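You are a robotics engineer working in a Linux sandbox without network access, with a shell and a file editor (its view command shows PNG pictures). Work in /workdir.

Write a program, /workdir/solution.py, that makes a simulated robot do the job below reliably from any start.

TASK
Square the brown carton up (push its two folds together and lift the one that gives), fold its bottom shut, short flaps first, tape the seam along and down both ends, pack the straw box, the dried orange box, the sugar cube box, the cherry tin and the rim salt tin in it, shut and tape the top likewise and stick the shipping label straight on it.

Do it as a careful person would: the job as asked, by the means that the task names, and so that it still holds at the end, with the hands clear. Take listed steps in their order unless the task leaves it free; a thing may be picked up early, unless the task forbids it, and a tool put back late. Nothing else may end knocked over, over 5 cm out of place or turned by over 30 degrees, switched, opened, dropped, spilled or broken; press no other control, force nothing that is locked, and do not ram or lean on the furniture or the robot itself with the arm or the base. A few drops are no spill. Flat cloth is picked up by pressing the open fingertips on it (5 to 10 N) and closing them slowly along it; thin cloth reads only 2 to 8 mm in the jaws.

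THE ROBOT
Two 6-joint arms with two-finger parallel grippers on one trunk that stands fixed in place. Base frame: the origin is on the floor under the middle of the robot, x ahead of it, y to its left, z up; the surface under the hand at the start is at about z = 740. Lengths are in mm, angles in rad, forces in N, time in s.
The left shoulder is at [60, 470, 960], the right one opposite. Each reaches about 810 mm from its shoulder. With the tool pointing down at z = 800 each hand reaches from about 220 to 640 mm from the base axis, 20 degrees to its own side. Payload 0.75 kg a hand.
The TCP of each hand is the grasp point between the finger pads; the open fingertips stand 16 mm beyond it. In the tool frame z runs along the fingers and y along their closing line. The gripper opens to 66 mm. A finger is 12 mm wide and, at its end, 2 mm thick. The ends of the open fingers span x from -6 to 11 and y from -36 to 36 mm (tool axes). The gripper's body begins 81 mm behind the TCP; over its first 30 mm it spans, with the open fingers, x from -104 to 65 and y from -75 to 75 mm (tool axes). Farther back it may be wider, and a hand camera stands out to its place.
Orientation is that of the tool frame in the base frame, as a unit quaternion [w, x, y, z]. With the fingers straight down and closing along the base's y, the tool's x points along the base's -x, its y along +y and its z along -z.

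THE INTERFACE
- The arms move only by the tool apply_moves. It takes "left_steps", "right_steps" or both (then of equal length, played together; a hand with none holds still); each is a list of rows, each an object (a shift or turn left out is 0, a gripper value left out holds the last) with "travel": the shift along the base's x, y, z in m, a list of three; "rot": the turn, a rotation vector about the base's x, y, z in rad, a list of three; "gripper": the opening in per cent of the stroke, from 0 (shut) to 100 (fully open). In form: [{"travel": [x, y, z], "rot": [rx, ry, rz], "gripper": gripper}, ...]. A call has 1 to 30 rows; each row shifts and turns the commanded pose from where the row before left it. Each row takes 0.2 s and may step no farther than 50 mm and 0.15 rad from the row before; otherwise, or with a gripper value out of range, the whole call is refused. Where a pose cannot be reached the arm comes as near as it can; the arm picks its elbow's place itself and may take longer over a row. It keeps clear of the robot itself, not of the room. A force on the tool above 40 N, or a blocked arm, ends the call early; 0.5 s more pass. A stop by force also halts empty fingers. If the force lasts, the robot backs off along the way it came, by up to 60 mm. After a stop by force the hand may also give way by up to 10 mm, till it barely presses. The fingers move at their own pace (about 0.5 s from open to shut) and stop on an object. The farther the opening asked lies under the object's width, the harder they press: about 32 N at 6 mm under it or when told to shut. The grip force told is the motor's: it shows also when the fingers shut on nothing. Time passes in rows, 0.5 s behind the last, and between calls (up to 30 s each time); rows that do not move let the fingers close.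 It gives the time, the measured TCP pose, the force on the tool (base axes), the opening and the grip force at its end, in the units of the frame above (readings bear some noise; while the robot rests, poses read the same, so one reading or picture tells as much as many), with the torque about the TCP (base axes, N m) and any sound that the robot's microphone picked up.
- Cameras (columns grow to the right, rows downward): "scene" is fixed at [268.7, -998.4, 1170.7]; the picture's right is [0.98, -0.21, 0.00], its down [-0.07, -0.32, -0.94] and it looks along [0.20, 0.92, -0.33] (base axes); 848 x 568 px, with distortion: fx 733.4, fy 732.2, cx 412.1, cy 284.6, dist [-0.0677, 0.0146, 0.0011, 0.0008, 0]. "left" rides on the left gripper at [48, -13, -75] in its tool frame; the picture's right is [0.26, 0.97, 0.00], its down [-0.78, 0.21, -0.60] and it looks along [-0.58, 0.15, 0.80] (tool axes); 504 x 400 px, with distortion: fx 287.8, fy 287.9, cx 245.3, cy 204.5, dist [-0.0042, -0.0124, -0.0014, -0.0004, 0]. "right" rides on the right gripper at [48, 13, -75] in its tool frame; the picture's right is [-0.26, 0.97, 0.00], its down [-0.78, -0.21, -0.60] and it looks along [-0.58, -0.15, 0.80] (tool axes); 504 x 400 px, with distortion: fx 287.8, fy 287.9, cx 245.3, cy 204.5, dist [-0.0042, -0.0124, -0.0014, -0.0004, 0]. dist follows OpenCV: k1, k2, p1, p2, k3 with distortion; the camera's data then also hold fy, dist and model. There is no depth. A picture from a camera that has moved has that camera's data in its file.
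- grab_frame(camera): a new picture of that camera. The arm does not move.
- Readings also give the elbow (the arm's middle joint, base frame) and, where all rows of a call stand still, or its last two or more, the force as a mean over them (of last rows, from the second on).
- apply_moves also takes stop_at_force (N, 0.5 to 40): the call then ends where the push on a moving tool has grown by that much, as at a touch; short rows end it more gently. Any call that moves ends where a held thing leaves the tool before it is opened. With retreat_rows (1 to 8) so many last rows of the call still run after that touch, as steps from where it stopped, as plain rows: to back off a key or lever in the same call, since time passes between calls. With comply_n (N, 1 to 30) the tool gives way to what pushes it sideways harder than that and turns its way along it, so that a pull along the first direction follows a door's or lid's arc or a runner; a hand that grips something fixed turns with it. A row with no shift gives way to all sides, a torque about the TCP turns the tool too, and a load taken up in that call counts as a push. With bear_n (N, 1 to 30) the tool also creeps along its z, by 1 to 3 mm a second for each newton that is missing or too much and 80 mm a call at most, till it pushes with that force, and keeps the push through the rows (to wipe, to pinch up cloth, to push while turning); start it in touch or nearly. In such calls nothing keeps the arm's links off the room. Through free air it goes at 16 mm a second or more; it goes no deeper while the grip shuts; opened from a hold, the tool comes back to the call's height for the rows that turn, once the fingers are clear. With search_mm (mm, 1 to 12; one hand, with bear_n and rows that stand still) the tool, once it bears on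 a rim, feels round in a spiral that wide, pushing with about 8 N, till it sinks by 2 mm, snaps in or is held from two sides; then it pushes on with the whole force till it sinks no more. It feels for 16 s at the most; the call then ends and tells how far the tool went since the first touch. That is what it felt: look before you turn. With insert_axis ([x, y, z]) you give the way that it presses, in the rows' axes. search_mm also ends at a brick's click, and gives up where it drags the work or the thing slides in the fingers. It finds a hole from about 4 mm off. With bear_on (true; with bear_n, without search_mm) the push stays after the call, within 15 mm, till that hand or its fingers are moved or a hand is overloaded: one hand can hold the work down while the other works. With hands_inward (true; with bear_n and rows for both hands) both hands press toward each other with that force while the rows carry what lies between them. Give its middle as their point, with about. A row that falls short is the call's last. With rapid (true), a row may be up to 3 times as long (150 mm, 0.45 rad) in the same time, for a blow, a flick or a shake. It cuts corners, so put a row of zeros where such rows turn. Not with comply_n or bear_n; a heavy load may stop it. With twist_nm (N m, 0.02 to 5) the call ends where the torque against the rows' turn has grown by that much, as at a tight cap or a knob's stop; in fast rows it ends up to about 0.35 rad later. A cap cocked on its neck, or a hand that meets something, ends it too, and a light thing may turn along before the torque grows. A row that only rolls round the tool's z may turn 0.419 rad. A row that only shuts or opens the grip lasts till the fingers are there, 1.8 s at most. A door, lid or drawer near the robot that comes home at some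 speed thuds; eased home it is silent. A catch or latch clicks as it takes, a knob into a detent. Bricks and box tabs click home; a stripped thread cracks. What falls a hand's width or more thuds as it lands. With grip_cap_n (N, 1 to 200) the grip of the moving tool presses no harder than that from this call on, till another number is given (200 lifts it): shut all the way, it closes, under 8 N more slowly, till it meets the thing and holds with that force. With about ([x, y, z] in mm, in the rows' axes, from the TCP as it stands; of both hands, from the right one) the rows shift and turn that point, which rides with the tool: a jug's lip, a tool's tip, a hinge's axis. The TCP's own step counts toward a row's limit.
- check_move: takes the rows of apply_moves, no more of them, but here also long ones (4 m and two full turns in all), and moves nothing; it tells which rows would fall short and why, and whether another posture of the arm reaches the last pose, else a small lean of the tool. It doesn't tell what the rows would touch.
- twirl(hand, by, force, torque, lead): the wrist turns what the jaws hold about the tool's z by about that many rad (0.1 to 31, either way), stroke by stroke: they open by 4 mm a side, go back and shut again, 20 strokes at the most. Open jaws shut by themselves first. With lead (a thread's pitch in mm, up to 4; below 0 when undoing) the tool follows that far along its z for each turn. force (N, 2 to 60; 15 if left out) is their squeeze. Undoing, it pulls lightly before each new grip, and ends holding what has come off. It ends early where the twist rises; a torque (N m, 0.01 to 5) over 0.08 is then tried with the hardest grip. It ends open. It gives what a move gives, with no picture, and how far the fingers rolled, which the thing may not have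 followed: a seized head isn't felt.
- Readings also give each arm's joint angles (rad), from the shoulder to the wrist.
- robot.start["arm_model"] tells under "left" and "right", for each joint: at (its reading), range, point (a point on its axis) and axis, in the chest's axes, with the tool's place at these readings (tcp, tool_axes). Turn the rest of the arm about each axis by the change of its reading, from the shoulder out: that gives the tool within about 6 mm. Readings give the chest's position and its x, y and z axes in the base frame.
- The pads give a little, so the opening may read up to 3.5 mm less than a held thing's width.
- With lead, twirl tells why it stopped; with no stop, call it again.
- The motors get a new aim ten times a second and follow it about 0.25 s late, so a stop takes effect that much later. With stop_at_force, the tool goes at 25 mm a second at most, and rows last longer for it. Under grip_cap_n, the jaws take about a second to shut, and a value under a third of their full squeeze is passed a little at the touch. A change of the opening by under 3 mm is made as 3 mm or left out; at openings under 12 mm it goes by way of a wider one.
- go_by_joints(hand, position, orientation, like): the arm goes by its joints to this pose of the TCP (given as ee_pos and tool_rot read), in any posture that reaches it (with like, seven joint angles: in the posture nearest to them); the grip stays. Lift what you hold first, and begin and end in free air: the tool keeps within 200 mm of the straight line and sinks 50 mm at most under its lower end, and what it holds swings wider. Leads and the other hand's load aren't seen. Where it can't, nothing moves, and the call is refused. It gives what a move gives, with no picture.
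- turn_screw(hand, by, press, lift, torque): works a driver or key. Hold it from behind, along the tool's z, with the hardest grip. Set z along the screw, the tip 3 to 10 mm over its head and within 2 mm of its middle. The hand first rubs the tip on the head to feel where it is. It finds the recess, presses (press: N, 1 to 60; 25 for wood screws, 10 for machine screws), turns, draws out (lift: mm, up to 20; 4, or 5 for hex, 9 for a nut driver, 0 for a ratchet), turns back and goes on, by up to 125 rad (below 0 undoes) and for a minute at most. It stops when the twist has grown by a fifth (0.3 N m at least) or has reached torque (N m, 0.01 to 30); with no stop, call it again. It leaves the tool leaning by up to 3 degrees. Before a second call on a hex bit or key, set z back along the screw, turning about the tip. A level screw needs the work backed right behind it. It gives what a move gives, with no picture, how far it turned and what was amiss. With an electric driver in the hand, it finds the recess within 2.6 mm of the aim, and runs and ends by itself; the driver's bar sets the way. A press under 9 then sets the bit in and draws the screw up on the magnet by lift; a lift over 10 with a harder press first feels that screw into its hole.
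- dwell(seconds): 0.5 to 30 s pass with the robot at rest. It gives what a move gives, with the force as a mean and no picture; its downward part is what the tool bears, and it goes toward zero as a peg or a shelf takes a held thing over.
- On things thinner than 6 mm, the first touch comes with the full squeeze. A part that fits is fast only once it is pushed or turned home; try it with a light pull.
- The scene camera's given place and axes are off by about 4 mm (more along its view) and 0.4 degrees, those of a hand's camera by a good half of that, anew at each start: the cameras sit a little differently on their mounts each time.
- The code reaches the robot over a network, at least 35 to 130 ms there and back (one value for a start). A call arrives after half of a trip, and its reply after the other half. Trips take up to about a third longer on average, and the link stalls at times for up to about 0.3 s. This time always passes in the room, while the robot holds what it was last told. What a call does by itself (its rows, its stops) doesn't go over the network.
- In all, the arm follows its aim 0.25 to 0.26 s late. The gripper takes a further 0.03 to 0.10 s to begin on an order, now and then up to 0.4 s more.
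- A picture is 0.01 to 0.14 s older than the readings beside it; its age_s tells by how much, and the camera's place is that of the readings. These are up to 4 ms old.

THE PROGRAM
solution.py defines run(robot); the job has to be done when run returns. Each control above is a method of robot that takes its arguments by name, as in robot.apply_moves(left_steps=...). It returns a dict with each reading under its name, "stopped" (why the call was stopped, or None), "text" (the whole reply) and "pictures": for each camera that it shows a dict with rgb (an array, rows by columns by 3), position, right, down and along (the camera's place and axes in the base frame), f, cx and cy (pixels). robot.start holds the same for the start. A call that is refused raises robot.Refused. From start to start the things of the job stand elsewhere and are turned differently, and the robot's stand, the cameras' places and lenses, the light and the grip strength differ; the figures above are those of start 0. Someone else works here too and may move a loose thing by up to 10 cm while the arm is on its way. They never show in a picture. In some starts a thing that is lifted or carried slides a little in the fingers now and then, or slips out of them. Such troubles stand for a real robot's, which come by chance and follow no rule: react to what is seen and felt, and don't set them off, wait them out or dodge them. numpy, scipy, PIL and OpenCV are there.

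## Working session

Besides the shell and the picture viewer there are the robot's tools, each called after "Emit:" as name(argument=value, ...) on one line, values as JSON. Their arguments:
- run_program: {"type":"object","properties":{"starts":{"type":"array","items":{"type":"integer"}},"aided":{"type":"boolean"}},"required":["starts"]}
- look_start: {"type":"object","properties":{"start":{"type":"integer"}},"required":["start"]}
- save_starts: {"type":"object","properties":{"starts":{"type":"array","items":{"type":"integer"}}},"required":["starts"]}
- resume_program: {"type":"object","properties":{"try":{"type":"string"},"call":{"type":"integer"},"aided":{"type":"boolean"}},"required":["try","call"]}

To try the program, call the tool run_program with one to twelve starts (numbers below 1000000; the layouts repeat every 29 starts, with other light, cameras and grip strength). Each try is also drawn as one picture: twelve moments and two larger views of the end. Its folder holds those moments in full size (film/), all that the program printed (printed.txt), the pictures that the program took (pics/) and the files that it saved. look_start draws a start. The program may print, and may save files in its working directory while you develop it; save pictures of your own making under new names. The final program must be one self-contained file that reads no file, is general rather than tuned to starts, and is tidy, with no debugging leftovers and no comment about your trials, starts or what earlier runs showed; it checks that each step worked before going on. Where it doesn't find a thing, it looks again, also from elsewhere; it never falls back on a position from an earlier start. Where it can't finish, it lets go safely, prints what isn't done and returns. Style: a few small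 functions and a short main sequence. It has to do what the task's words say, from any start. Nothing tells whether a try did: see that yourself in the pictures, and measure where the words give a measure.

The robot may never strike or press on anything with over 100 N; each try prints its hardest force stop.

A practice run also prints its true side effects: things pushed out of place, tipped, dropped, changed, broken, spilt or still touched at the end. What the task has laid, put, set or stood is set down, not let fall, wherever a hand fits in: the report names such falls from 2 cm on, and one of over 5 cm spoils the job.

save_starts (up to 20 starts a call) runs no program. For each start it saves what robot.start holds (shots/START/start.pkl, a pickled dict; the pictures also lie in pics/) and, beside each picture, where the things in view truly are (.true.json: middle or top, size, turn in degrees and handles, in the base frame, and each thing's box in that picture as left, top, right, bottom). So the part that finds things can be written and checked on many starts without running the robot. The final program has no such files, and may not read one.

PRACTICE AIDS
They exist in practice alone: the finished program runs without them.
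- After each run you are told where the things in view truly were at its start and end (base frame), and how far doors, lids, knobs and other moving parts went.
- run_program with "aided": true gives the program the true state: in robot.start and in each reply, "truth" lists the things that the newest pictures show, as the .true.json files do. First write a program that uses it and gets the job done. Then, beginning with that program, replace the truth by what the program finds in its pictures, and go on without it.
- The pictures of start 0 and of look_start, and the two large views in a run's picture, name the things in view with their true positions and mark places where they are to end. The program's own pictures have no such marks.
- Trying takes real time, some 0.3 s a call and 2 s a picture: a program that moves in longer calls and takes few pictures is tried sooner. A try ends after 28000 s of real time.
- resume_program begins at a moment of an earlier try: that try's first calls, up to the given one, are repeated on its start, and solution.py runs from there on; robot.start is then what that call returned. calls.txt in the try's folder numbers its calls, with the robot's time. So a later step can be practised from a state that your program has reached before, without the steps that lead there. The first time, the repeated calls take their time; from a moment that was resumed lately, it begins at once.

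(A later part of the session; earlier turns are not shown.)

```bash
cd /workdir && sed -n 360,400p core.py; sed -n 1,300p steps.py
```

```text
        """Make the colours relative to the table's; without a guess at its tone, find it beside the carton's."""
        grid = np.stack(np.meshgrid(np.arange(280, 660, 5.0), np.arange(-480, 520, 5.0), [TABLE]), -1).reshape(-1, 3)
        warm, green, bright = (self.sample(image, grid) for image in (self.warm, self.green, self.bright))
        lit = (bright > 60) & (np.abs(green) < 0.13)
        if tone is None:
            levels = np.arange(-0.2, 1.0, 0.01)
            table, card = ((np.abs(warm[lit, None] - levels - d) < 0.05).sum(0) for d in (0, CARD_WARMTH))
            tone = vec(levels[np.argmax(table * (card + 0.1 * lit.sum()))], 0.02)
        table = lit & (np.abs(warm - tone[0]) < 0.09)
        if table.sum() > 150:
            tone = vec(np.median(warm[table]), np.median(green[table]))
        self.warm, self.green = self.warm - tone[0], self.green - tone[1]
        return tone

    def cardboard(self):
        """How much each pixel looks like the carton, and how much like the table."""
        plain = ramp(np.abs(self.green - 0.01), 0.17, 0.1)
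        warm = ramp(self.warm, 0.02, CARD_WARMTH - 0.02)
        return (warm * plain * ramp(self.warm, 0.72, 0.58) * ramp(self.bright, 28, 42),
                (1 - warm) * ramp(self.bright, 45, 60))

    def tinted(self, warm, green):
        """How much each pixel has this colour, and how much another one."""
        share = (self.warm * warm + self.green * green) / (warm ** 2 + green ** 2)
        astray = np.abs(self.warm * green - self.green * warm) / (warm ** 2 + green ** 2)
        inside = ramp(share, 0.25, 0.65) * ramp(astray / np.maximum(share, 0.5), 0.5, 0.3) * ramp(self.bright, 18, 30)
        return inside, (1 - inside) * ramp(self.bright, 45, 60)

    def project(self, points, camera=None):
        camera = self.pose if camera is None else camera
        c = (np.asarray(points, float) - camera[:3, 3]) @ camera[:3, :3]
        depth = np.maximum(c[..., 2], 5)
        x, y = c[..., 0] / depth, c[..., 1] / depth
        k1, k2, p1, p2, k3 = self.dist
        r2 = np.minimum(x * x + y * y, 1.6)
        scale = 1 + r2 * (k1 + r2 * (k2 + r2 * k3))
        u = x * scale + 2 * p1 * x * y + p2 * (r2 + 2 * x * x)
        v = y * scale + p1 * (r2 + 2 * y * y) + 2 * p2 * x * y
        return np.stack([u, v], -1) * self.matrix[[0, 1], [0, 1]] + self.matrix[:2, 2]

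    def sample(self, image, points, outside=0):
from see import *


# ---------------------------------------------------------------- squaring the carton and standing it up

def pusher(contact, push, lean, up=Z):
    """The fingers side by side, their tips at contact, leaning from -up towards push."""
    axes = axes_from(push * sin(lean) - up * cos(lean), x=push * cos(lean) + up * sin(lean))
    return pose(contact, axes) @ pose((-np.interp(lean, (80, 100), (8.6, -1.2)), 0, -16))


def at_left_fold(arm, fold, square, press, lift=0, lean=24):
    """The shut fingers against the left fold, or so much higher on the wall."""
    contact = apply(fold, (0, -press, lift + np.interp(square, (10, 25, 45), (4, 6, 9))))
    push = min(bearing(-fold[:3, 1]), bearing(contact - arm.shoulder) - 30)
    return pusher(contact, level(push), lean + np.interp(square, (60, 85), (0, 5)))


def at_right_fold(fold, square, press, hover=10, deepest=40):
    """One fingertip behind the right fold, the other finger over the carton."""
    tilt = np.interp(square, (15, 45, 85, 120), (20, 30, 30, 22))
    below = min(STROKE * sin(tilt) - BOARD - hover, np.interp(square, (6, 60), (2.5, 40)), deepest)
    corner = vec(0, -LENGTH - WIDTH * cos(square) - BOARD * sin(square), BOARD + WIDTH * sin(square))
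    tip = corner + vec(0, press + below * min(cos(square) / sin(square), 0.25), -below)
    swivel, pitch = np.interp(square, (45, 85), (-45, -35)), np.interp(square, (45, 85, 120), (10, 5, -20))
    axes = turn(Z, swivel) @ turn(X, tilt) @ turn(Y, pitch) @ turn(X, 180)
    return fold @ pose(tip, axes) @ pose((1.2, -STROKE / 2, -16))


def both(rig, pairs, **options):
    return rig.move(dict(zip(rig.arms, zip(*pairs))), **options)


def lying(square):
    """The carton's middle, from its left fold on the table."""
    return pose((0, -LENGTH / 2 - WIDTH / 2 * cos(square), BOARD + WIDTH / 2 * sin(square)), LYING)


def fold_way(rig, fold, first):
    """Where the left fold is to be at each angle: it slides just so far that both hands reach."""
    def slid(square, by):
        return fold @ pose(-Y * by * np.interp(cos(square), (cos(85), cos(np.clip(first, 35, 80))), (1, 0)))

    slide = min(range(0, 171, 10), key=lambda by: max(stretch(rig.left, at_left_fold(rig.left, slid(85, by), 85, 0)),
                                                      stretch(rig.right, at_right_fold(slid(85, by), 135, 0)), 560))
    return lambda square: slid(square, slide)


def feel_down(rig, arm, tool, force=7):
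    """Come down in small steps till the tool presses on something. Returns how far above the given pose its goal then is."""
    rig.go(arm, shifted(tool, Z * 6), speed=30)
    free = rig.force(arm)[2]
    for height in np.arange(4, -12, -1.7):
        rig.go(arm, shifted(tool, Z * height))
        if rig.force(arm)[2] > free + force:
            break
    return height


def reach_folds(rig, fold, first, room):
    """Bring the hands beside the folds. The right one comes from over the carton, and edges the gun aside if it lacks room."""
    left, right = rig.arms
    way = [(at_left_fold(left, fold, first, -gap, lift), shifted(at_right_fold(fold, first, press if first < 20 else -12), Z * up))
           for gap, lift, press, up in ((10, 26, 20, 18), (4, 16, min(room, 6) - 22, 12), (0, 12, -12, 2))]
    rig.swing({arm: arm.solve(higher(arm, tool, 120), arm.q) for arm, tool in zip(rig.arms, way[0])}, {left: 0, right: STROKE})
    both(rig, way[:1])
    both(rig, way[1:], speed=40)
    rig.settle(left, right, within=1.5)


def break_open(rig, fold, force):
    """Push the flat carton's folds together, lift the right one till the creases have given, and let it sink back.

    It gives only to a push in line with its creases, so the left fingertips stand on the table.
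    The right fingertip lodges in the fold's notch, and comes free only when the carton rests."""
    left, right = rig.arms
    across = fold(0)[:3, 1]

    def hands(square, press=0):
        return (at_left_fold(left, fold(square), square, press, table + np.interp(square, (10, 25), (0, 3))),
                at_right_fold(fold(square), square, press, deepest=12))

    def squeeze(force):
        return {left: -across * 0.9 * force, right: across * force}

    table = feel_down(rig, left, at_left_fold(left, fold(0), 2, 0))
    both(rig, [hands(2)], speed=40); rig.angles(f'down {table}')
    rig.bear(squeeze(force), 5)
    both(rig, map(hands, (6, 10)), speed=25)
    both(rig, map(hands, (15, 20, 25)), speed=50, loads=squeeze(0.7 * force)); rig.angles('25')
    both(rig, map(hands, (30, 35)), speed=70, loads=squeeze(10)); rig.angles('35'); rig.show(); print('apart', across @ (left.tool - left.goal - right.tool + right.goal)[:3, 3])
    if abs(across @ (left.tool - left.goal - right.tool + right.goal)[:3, 3]) > 15:
        both(rig, map(hands, (25, 10, 4)), speed=70, loads=squeeze(0))
        raise Failed("the carton's folds did not give")
    both(rig, [hands(40, 2), hands(45, 3)], speed=70, loads=squeeze(0))
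    both(rig, [hands(square, 3) for square in range(50, 86, 5)], speed=70); rig.angles('85'); rig.show('', right)
    rig.call("dwell", seconds=2)
    rig.go(right, *(at_right_fold(fold(85), square, -2, deepest=9) for square in range(80, 39, -5)), speed=70); rig.angles('back')
    both(rig, [(at_left_fold(left, fold(85), 45, -8, 6), at_right_fold(fold(85), 42, -12, 40))], speed=50)


def overbend(rig, fold, first):
    """Push the half open carton so far past square that it springs back to it."""
    left, right = rig.arms
    end = fold(85)
    both(rig, [(at_left_fold(left, fold(a), a, 3 * (a > first)), at_right_fold(fold(a), a, 3 * (a > first)))
               for a in np.linspace(first, 85, 9)], speed=70); rig.angles('85'); rig.show('', right)
    rig.go(right, at_right_fold(end, 85, 2, -7), speed=40)
    rig.go(left, at_left_fold(left, end, 85, -7, 4), at_left_fold(left, end, 85, 0, 45, 44), speed=60)
    both(rig, [(at_left_fold(left, end, a, 50 * cos(a) - 2, 45, 44), at_right_fold(end, a, 3, -7))
               for a in range(90, 106, 5)], speed=50); rig.angles('105')
    rig.go(left, shifted(left.goal, end[:3, 1] * 130 + Z * 100))
    rig.go(right, *(at_right_fold(end, a, 0, -7) for a in range(110, 136, 5)), speed=70); rig.angles('135'); rig.show('', right)
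    rig.call("dwell", seconds=11)
    rig.go(right, *(at_right_fold(end, a, -2, -3) for a in range(130, 89, -5)), speed=70)
    rig.go(right, at_right_fold(end, 90, -10, 60), speed=40)


def open_further(rig, carton, first, force, gun):
    """Take the carton from flat to half open, or from there to square. Returns where it should then be."""
    left, right = rig.arms

    def room(fold):
        return clearance(hand_at(at_right_fold(fold(0), first, -12), STROKE), gun.solids())

    def merit(fold):
        return min(0.2, (room(fold) + 5) / 75, ease(right, [at_right_fold(fold(a), a, 0) for a in (first, 45, 85, 135)]),
                   ease(left, [at_left_fold(left, fold(a), a, 0) for a in (first, 45, 85)]))

    fold = carton @ inverse(lying(first))
    ways = {along: fold_way(rig, fold @ pose((along, 5, TABLE - fold[2, 3])), first) for along in (0, -15, 15, -30)}
    along, fold = max(ways.items(), key=lambda way: merit(way[1]))
    reach_folds(rig, fold(0), first, room(fold))
    if first < 20:
        break_open(rig, fold, force)
    else:
        overbend(rig, fold, first)
    above(rig, {arm: arm.goal for arm in rig.arms}, 60)
    return fold(85) @ pose(-X * along) @ lying(42 if first < 20 else 90)


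def on_wall(carton, normal, up, lean, gap=0, at=(0, 0, 0)):
    """The open fingertips on the wall with this outward normal, the hand leaning towards up (carton's axes)."""
    reach = abs(normal @ vec(LENGTH, WIDTH, 0)) / 2 + BOARD + gap
    return carton @ pusher(normal * reach + at, -normal, lean, up)


def roll_over(rig, hands, path, inward):
    """Press the carton between both hands, which hold only when nearly level, and take it through the air along the path.

    The right hand's open fingertips roll it, and the left one's shut tips are the pivot."""
    start, end, raised = path[0], path[-1], [shifted(at, Z * (TABLE + 180 - at[2, 3])) for at in path]

    def squeeze(at, force):
        return {arm: at[:3, :3] @ inward * arm.side * force for arm in rig.arms}

    above(rig, dict(zip(rig.arms, hands(start, 22))), 150, {rig.left: 0, rig.right: STROKE}); rig.angles('above')
    both(rig, [hands(start, 22), hands(start, 10)])
    rig.settle(*rig.arms); rig.angles('near')
    both(rig, [hands(start)], speed=30)
    rig.bear(squeeze(start, 13)); rig.angles('grip')
    both(rig, [hands(raised[0])], speed=80); rig.angles('lifted'); rig.show()
    for half in np.array_split(raised[1:], 2):
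        both(rig, map(hands, half), loads=squeeze(half[-1], 13)); rig.angles('turned')
    both(rig, [hands(shifted(end, -Z * 2))], speed=50); rig.angles('down'); rig.show()
    rig.bear(squeeze(end, 0))
    both(rig, [hands(end, 25), hands(shifted(end, Z * 170), 40)]); rig.angles('free')


def pivot(point):
    return pusher(point, level(-90), 105, -Z)


def stand_up(rig, start, end):
    """Take the lying carton high up by its short walls, and stand it on its top flaps."""
    end = end @ pose(axes=turn(Z, -90) @ turn(Y, 90) @ LYING)
    up, at = unit(start[2, :3] + end[2, :3]), vec(0, 51, -10)

    def hands(carton, gap=0):
        return pivot(apply(carton, at + X * (LENGTH / 2 + BOARD + gap))), on_wall(carton, -X, up, 77, gap, at)

    roll_over(rig, hands, [between(start, end, share) for share in np.linspace(0, 1, 11)], -X)


def flip(rig, start, end):
    """Take the taped carton by its long walls, and turn it end over end."""
    first, last, up = start @ pose(-Z * 26), end @ pose(Z * 26), turn(Y, -30) @ Z

    def hands(grip, gap=0):
        return (pivot(apply(grip, -Y * (WIDTH / 2 + BOARD + gap) - turn(Y, -30) @ X * 20)),
                on_wall(grip, Y, up, 90 - 13 * grip[2, :3] @ up, gap))

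    roll_over(rig, hands, [between(first, last, share) @ pose(axes=turn(Y, 180 * share)) for share in np.linspace(0, 1, 13)], Y)


def standing(x, y, heading, height):
    """The carton's middle, x towards its left end and z up."""
    return on_table(x, y, heading + 90, height)


ON_FLAPS, ON_BOTTOM = HINGE_HEIGHTS[0] + FLAP, HINGE_HEIGHTS[0] + BOARD / 2


def above(rig, tools, height=120, grips=None):
    rig.swing({arm: arm.solve(higher(arm, tool, height), parked(arm)) for arm, tool in tools.items()}, grips)


def hinge_of(carton, normal):
    """The middle of the upper hinge of the wall with this outward normal (carton's axes)."""
    return apply(carton, normal * (abs(normal @ vec(LENGTH, WIDTH, 0)) + BOARD) / 2 + Z * HINGE_HEIGHTS[int(abs(normal[0]))])


def on_flap(carton, normal, angle, axes, gap=0):
    """The shut fingertips on the outer face of a short flap that is folded in by this angle."""
    outward = carton[:3, :3] @ normal
    face = outward * cos(angle) + Z * sin(angle)
    contact = hinge_of(carton, normal) + (Z * cos(angle) - outward * sin(angle)) * 62 + face * (BOARD / 2 + gap)
    return pose(contact, axes) @ pose((-3.7 + 4.9 * np.clip(4 * face @ axes[:, 0], -1, 1), 0, -16))


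def folding(arm, carton):
    """The poses by which a hand folds in its short flap."""
    normal = X * arm.side
    inward = carton[:3, :3] @ -normal

    def way(lean, roll):
        axes = axes_from(inward * sin(lean) - Z * cos(lean), x=inward * roll)
        start = on_flap(carton, normal, 0, axes, 22)
        return [shifted(start, Z * 50), start] + [on_flap(carton, normal, a, axes) for a in np.linspace(0, 130, 15)]

    return easiest(arm, [way(lean, roll) for lean in (20, 10) for roll in (1, -1)], 0.2)


def fold_short_flaps(rig, carton):
    """Both at once, so that the carton doesn't slide, and so far in that they stay nearly shut."""
    ways = {arm: folding(arm, carton) for arm in rig.arms}
    above(rig, {arm: way[0] for arm, way in ways.items()}, 0, {arm: 0 for arm in rig.arms}); rig.angles('above')
    rig.move({arm: way[1:2] for arm, way in ways.items()})
    rig.settle(*rig.arms); rig.angles('near')
    rig.move({arm: way[2:] for arm, way in ways.items()}, speed=70); rig.angles('fold')
    rig.call("dwell", seconds=8)
    rig.move({arm: [way[-4], way[-6], higher(arm, way[-6], 130)] for arm, way in ways.items()}); rig.angles('off')


def wedge(arm, carton):
    """The poses by which the open fingers go between the short flaps, and so hold both down."""
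    along, across = carton[:3, 0], carton[:3, 1]

    def way(lean):
        axes = axes_from(-across * sin(20) - along * sin(lean) - Z * cos(20) * cos(lean), x=across)
        tips = carton[:3, 3] - across * 17 - along * 0.6 * lean + Z * (HINGE_HEIGHTS[1] - 19 - 0.2 * lean)
        tool = pose(tips, axes) @ pose((-3.7, 0, -16))
        return [shifted(tool, Z * 60) @ pose(-Z * 60), shifted(tool, Z * 50), tool]

    return easiest(arm, [way(lean) for lean in (0, 15, 28)])


def dragging(arm, carton, along):
    """The poses by which level fingers, lying on a long flap's edge, draw it shut in steps of 5 degrees."""
    inward = carton[:3, 1] * arm.side

    def way(askew):
        def on_edge(angle):
            edge = hinge_of(carton, Y * -arm.side) + carton[:3, 0] * along + (Z * cos(angle) + inward * sin(angle)) * FLAP
            axes = pusher(edge, turn(Z, askew) @ inward, np.interp(angle, (10, 45, 90), (82, 73, 63)))[:3, :3]
            return pose(edge + Z * BOARD / 2 * sin(angle), axes) @ pose((8, 0, 8))

        shutting = [on_edge(angle) for angle in range(0, 91, 5)]
        return [shifted(shutting[0], Z * 50), shifted(shutting[0], Z * 12), *shutting]

    return easiest(arm, [way(askew) for askew in (20, 35, 50)])


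def fold_long_flaps(rig, carton, flaps):
    """Shut one over the short flaps, then the other. The left hand stays on the seam."""
    left, right = rig.arms
    hold, first, second = wedge(right, carton), dragging(left, carton, 90), dragging(right, carton, -40)
    if max(flaps[::2]) > 25:
        hold = [hold[0], *[shifted(hold[1], Z * 70)] * 2]
    above(rig, {right: hold[0], left: first[0]}, 0, {right: STROKE, left: 0}); rig.angles('above')
    rig.move({right: hold[1:2], left: first[1:2]})
    rig.settle(left, right)
    rig.go(right, hold[2], speed=60); rig.angles('wedged')
    press(rig, left, first[2], 9)
    rig.go(left, *first[3:10], speed=50); rig.angles('drag')
    rig.go(right, hold[1], hold[0])
    rig.go(left, *first[10:], speed=50); rig.angles('first shut')
    helping = pose(apply(carton, (-30, -18, ON_BOTTOM)), hold[2][:3, :3]) @ pose((-8.6, 0, -16))
    rig.go(right, shifted(helping, Z * 12), grip=20)
    press(rig, right, helping, 7); rig.angles('helping')
    aside = shifted(first[-1], carton[:3, 1] * -42)
    lift(rig, left)
    rig.go(left, shifted(aside, Z * 14))
    press(rig, left, aside, 7); rig.angles('aside')
    lift(rig, right, 130)
    above(rig, {right: second[0]}, 0, {right: 0})
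    rig.go(right, second[1])
    press(rig, right, second[2], 9)
    rig.go(right, *second[3:10], speed=50); rig.angles('drag')
    rig.go(right, *second[10:], speed=50); rig.angles('second shut')
```

```bash
cd /workdir && sed -n 300,582p steps.py
```

```text
    rig.go(right, *second[10:], speed=50); rig.angles('second shut')
    lift(rig, left); rig.angles('left off')
    rig.go(left, shifted(holding_seam(carton, 50), Z * 14))
    press(rig, left, holding_seam(carton, 50), 12); rig.angles('clamped'); rig.show('',left)
    lift(rig, right, 120)
    rig.angles('off')


def holding_seam(carton, along):
    """The left hand lying low, its fingertips over the seam."""
    return pusher(apply(carton, (along, 10, ON_BOTTOM + 4)), turn(Z, 30) @ carton[:3, 1], 66)


def press(rig, arm, tool, force):
    """From just above, come down on something and push on it."""
    rig.settle(arm, within=2)
    rig.go(arm, tool, speed=25)
    rig.bear({arm: -Z * force}, 3)


def lift(rig, arm, height=14):
    rig.bear({arm: 0 * Z}, 2)
    rig.go(arm, higher(arm, arm.goal, min(height, 40)), higher(arm, arm.goal, height))


def swivel(rig, start, end):
    """Pinch a standing flap and slide the carton round by it."""
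    def way(arm, along, lean, roll):
        axes = turn(Y, lean) @ turn(Z, roll) @ DOWN
        grip = inverse(start) @ pose(hinge_of(start, Y * -arm.side), start[:3, :3]) @ pose((along, 0, FLAP - 35), axes)
        held = [between(start, end, t) @ grip for t in np.linspace(0, 1, 7)]
        return [shifted(held[0], Z * 70), *held, shifted(held[-1], Z * 70)]

    options = [(arm, easiest(arm, [way(arm, along, lean, roll) for lean in (0, 20, -20, 35, -35)
                                   for along in (0, 45, -45, 90, -90) for roll in (0, 180)])) for arm in rig.arms]
    arm, poses = max(options, key=lambda option: ease(*option))
    above(rig, {arm: poses[0]}, 0, {arm: 40})
    rig.go(arm, poses[1])
    rig.settle(arm)
    rig.grip(arm, 0); rig.angles(f'pinched {rig.width(arm)}')
    rig.go(arm, *poses[2:-1], speed=90)
    rig.settle(arm); rig.angles('swivelled')
    rig.grip(arm, 40)
    rig.go(arm, poses[-1]); rig.angles('let go')


# ---------------------------------------------------------------- the tape gun

ROLLER, NOSE, HANDLE = vec(142, -50, 0), vec(153, -50, -27), vec(-44, -17, -12)      # x to its nose, z up as it lies
HANG, GUN_WEIGHT = 40, 4


def gun_grip(pitch):
    """The hand on the gun's handle, leaning towards the handle's end."""
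    return pose(HANDLE, turn(Y, -pitch) @ turn(X, 180)) @ pose(-Z * 10)


def tipping(arm, gun):
    """The gun is too heavy to be held level. So the hand lets it swivel on its nose, then draws it back and steeper."""
    def way(askew, draw):
        lying = gun @ pose(HANDLE + Z * 29, turn(Z, askew)) @ pose(-HANDLE)
        swivelling = [lying @ pose(NOSE, turn(Y, a)) @ pose(-NOSE) @ gun_grip(12 + a) for a in np.linspace(0, HANG - 12, 5)]
        steeper = [lying @ pose(NOSE - X * draw * a, turn(Y, HANG - 12 + a)) @ pose(-NOSE) @ gun_grip(HANG) for a in (9, 18, 26)]
        return [shifted(swivelling[0], Z * 45), *swivelling, *steeper, higher(arm, steeper[-1], 60)]

    return easiest(arm, [way(askew, draw) for draw in (2.5, 4, 5.5) for askew in (0, 4, -4, 8, -8, 12, -12, 15, -15)], 0.12)


def turning_round(arm, tool):
    """The poses that take the gun, as it was picked up, high over the table and round until it hangs."""
    spin = np.sign(arm.solve(tool, parked(arm))[5])
    start = bearing(tool[:3, 1]) + 90
    return [higher(arm, tool, 45)] + [
        pose((400, -420, 1080), turn(Z, start + (57 + 180 * spin - start) * t) @ turn(Y, 52 + 38 * t) @ gun_grip(HANG)[:3, :3])
        for t in np.linspace(0.2, 1, 9)]


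def take_gun(rig, gun):
    """Lift the gun off the table. Returns the pose in which the hand then has it."""
    arm = rig.right
    seek(rig, gun); rig.item(gun, 'seen')
    way = tipping(arm, gun.pose)
    above(rig, {arm: way[0]}, 100, {arm: 46})
    rig.go(arm, way[0])
    rig.settle(arm)
    rig.go(arm, way[1], speed=50)
    rig.settle(arm)
    rig.grip(arm, 0, grip_cap_n=13); rig.gun('gripped')
    if not has_gun(rig):
        raise Failed("the fingers missed the tape gun's handle")
    rig.go(arm, *way[2:6], speed=60, loads={arm: Z * GUN_WEIGHT / 2})
    rig.grip(arm, 0, grip_cap_n=200); rig.gun('tight')
    rig.go(arm, *way[6:], speed=80, loads={arm: Z * GUN_WEIGHT}); rig.gun('lifted')
    return way[-1]


def has_gun(rig):
    return 15 < rig.width(rig.right) < 32


def put_gun_back(rig, place):
    """Take the gun high up from wherever the hand has it, and lay it down there."""
    arm = rig.right
    way = tipping(arm, place)
    high = turning_round(arm, way[-1])
    rig.go(arm, shifted(arm.goal, Z * max(0, high[-1][2, 3] - arm.goal[2, 3])), loads={arm: Z * GUN_WEIGHT})
    rig.swing({arm: arm.solve(high[-1], arm.q)}, speed=120)
    rig.go(arm, *high[::-1], way[-1]); rig.gun('back')
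    rig.go(arm, *(shifted(tool, Z * 18) for tool in way[8:5:-1]), way[5], speed=80); rig.gun('nose down')
    rig.grip(arm, 0, grip_cap_n=13)
    rig.go(arm, *way[4:1:-1], shifted(way[1], Z * 2), speed=50, loads={arm: 0 * Z}); rig.gun('lying')
    rig.grip(arm, 46, grip_cap_n=200)
    rig.go(arm, way[0], higher(arm, way[0], 100)); rig.gun('let go')


END = LENGTH / 2 + BOARD + 12      # the roller's middle when it is on an end wall


def taping(carton, grip, along, down, lean):
    """The hand that has the roller so far along the seam and down from the top, and the handle leaning ahead."""
    axes = turn(Y, lean) @ np.column_stack([-Z, -X, Y])
    return carton @ pose((along, 0, ON_BOTTOM - down), axes) @ pose(-ROLLER) @ grip


def tape_seam(rig, carton, grip):
    """Up the right end, along the seam and down the left end, where the blade cuts the tape."""
    left, right = rig.arms
    ahead = carton[:3, 0]

    def roll(stages, push=0 * Z, speed=50):
        rig.go(right, *(taping(carton, grip, *stage) for stage in stages), speed=speed, loads={right: push + Z * GUN_WEIGHT})
        rig.tp(carton, stages[-1])

    hanging, clear = right.goal, min(55, carton[2, 3] + ON_BOTTOM - TABLE - 135)
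    rig.go(right, shifted(taping(carton, grip, -END - 25, clear, 14), carton[:3, 1] * 140))
    roll([(-END - 22, clear, 14), (-END - 16, 55, 10)], speed=120)
    for force in 11, 15, 19:
        rig.settle(right)
        rig.heard = ""
        roll([(-END, 55, 10)], speed=30)
        roll([(-END, 55, 10)] * 4, ahead * force)
        roll([(-END, 8, 12)], ahead * force)
        if "rip" in rig.heard:
            break
        roll([(-END - 16, 8, 12), (-END - 16, 55, 10)])
    else:
        raise Failed("the tape did not catch")
    roll([(-END, -12, 14), (-END + 12, -18, 15), (-108, -15, 16)])
    roll([(-108, -12, 16)] * 3, -Z * 8)
    roll([(-60, -12, 20)], -Z * 8)
    lift(rig, left)
    aside = shifted(holding_seam(carton, 20), carton[:3, 1] * -65)
    rig.go(left, shifted(aside, Z * 14))
    press(rig, left, aside, 12)
    roll([(0, -12, 28), (110, -12, 52)], -Z * 8, 60)
    roll([(END - 8, -15, 54), (END + 2, -6, 55), (END + 1, 16, 55)])
    roll([(END, 16, 55)] * 4, -ahead * 11)
    roll([(END, 68, 55)], -ahead * 11)
    roll([(END + 10, 66, 46), (END + 22, 58, 40), (END + 20, -35, 38)], speed=100)
    rig.go(right, shifted(hanging, Z * (right.goal[2, 3] + 45 - hanging[2, 3])))
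    print('rips', rig.heard.count('rip'), 'snap' in rig.heard)
    if rig.heard.count("rip") < 6:
        raise Failed("too little tape ran off the roll")


# ---------------------------------------------------------------- packing

FLOOR = -HINGE_HEIGHTS[1] + BOARD / 2


def item_grip(item, pitch, tilt=0):
    """The pads on the item's sides, the hand leaning towards its camera by pitch and sideways by tilt."""
    return pose(Z * (item.size[2] - 10), turn(X, tilt) @ turn(Y, pitch) @ turn(X, 180)) @ pose((-3.5, 0, -8))


def opening(item):
    return min(STROKE, item.size[1] + 20)


def lifting(arm, tool):
    """The poses by which the hand comes to a grasp, and lifts what it took higher than the carton."""
    return [tool @ pose(-Z * 130), tool @ pose(-Z * 35), tool, *(higher(arm, tool, height) for height in (50, 130, 225))]


def yaws(item):
    return range(0, 360, 20) if item.round else (0, 180)


def swept(arm, item, way):
    """Points of the hand along its way, and of the forearm at the grasp."""
    wrist = apply(way[2], -Z * HAND)
    forearm = wrist - Z * 25 + np.outer((50, 100, 150), unit(arm.shoulder + Z * 100 - wrist))
    return np.vstack([hand_at(tool, opening(item)) for tool in way[:5]] + [forearm])


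def stowing(arm, carton, item):
    """The poses that lower an item to its slot. The hand only just fits between the long flaps, so it tilts to a lane."""
    along, across, pitch = item.slot
    half, side = item.size[1] / 2, np.sign(across)
    tilt = np.degrees(np.arcsin(across / (item.size[2] - 5 + 100 * cos(pitch))))
    tool = carton @ pose((along, across - side * half, FLOOR + 2), turn(X, tilt)) @ pose(Y * side * half) @ item_grip(item, pitch)
    rail = tool @ pose(-Z * 92)
    entry = pose(rail[:3, 3] - carton[:3, 0] * 0.25 * along, carton[:3, :3] @ item_grip(item, max(pitch, 0))[:3, :3])
    inside = [shifted(between(entry, rail, share) @ pose(Z * 92), Z * height) for share, height in ((0, 105), (1, 40), (1, 0))]
    return [higher(arm, inside[0], 120), higher(arm, inside[0], 50), *inside]


def upright_solid(carton):
    return pose((*carton[:2, 3], TABLE + 95), carton[:3, :3]), (LENGTH + 12, WIDTH + 12, 190)


# ---------------------------------------------------------------- the label

PINCH = vec(15 - LABEL[0] / 2, 0, 0)      # where the fingertips hold the label, from its middle
LOOSE, DROOP = LABEL[0] / 2 - PINCH[0], 56


def label_grip(askew, pitch):
    """One finger under the label's edge and one over it, pointing along it and down."""
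    return pose(PINCH, turn(Y, pitch) @ turn(Z, askew) @ np.column_stack([Y, Z, X])) @ pose((-3.7, 0, -16))


def label_spot(carton, along):
    """Where the label belongs: on one flap, along the seam."""
    return carton @ pose((along, 42, ON_BOTTOM))


def peeling(arm, label, askew):
    """The poses by which the hand comes to the label's free edge, and lifts it off the feeder."""
    tool = label @ pose(Z * 75) @ label_grip(askew, 20)
    return [higher(arm, tool @ pose(-Z * 36), 130), tool @ pose(-Z * 36), tool, shifted(tool, Z * 80), higher(arm, tool, 170)]


def laying(arm, spot, grip):
    """The poses that swing the hanging label down about its far edge, and draw the hand away."""
    arc = [spot @ pose((LOOSE * (1 - cos(a)) + (DROOP - a) / 20, 0, LOOSE * sin(a))) @ grip for a in np.linspace(DROOP + 6, 6, 8)]
    clear = shifted(arc[-1], -spot[:3, 0] * 25 + Z * 8)
    return [higher(arm, arc[0], 25), *arc, clear, higher(arm, clear, 40), higher(arm, clear, 130)]


def dabbing(spot, along, height=0):
    """The left fingertips side by side on the label."""
    push = turn(Z, -20) @ -spot[:3, 0]
    return pose(apply(spot, (along, 0, height)), axes_from(push * sin(42) - Z * cos(42), x=-push)) @ pose((-8.6, 0, -16))


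def peel_label(rig, way):
    arm = rig.right
    above(rig, {arm: way[0]}, 0, {arm: 24})
    rig.go(arm, way[1])
    rig.settle(arm)
    rig.go(arm, way[2], speed=40)
    rig.settle(arm)
    rig.grip(arm, 0); rig.lab('pinched')
    rig.go(arm, *way[3:], speed=60); rig.lab('peeled')


def lay_label(rig, spot, grip):
    """Lay the label down, hold it with the left hand while the right one comes free, and press it on all along."""
    left, right = rig.arms
    way = laying(right, spot, grip)

    def dab(opening, *alongs):
        for along in alongs:
            rig.go(left, shifted(left.goal, Z * 14), dabbing(spot, along, height + 14), speed=70, grip=opening)
            rig.go(left, dabbing(spot, along, height), speed=40)
        rig.lab('dabbed')

    above(rig, {left: dabbing(spot, 42)}, 130, {left: 44})
    rig.go(right, way[1])
    rig.settle(right)
    rig.go(right, *way[2:-3], speed=40); rig.lab('laid'); rig.show('', left)
    rig.go(left, dabbing(spot, 42, 25))
    rig.settle(left, within=2)
    height = feel_down(rig, left, dabbing(spot, 42)); rig.lab(f'held {height}')
    dab(44, 22, 2)
    rig.go(right, right.goal @ pose(Y * 5), grip=13); rig.lab('opened')
    rig.go(right, *way[-3:-1], speed=30); rig.lab('drawn'); rig.show('', left)
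    rig.go(right, way[-1])
    park(rig, right)
    dab(44, -16, -32, -46)
    dab(6, -48, -24, 0, 24, 48)
    lift(rig, left, 120)
```

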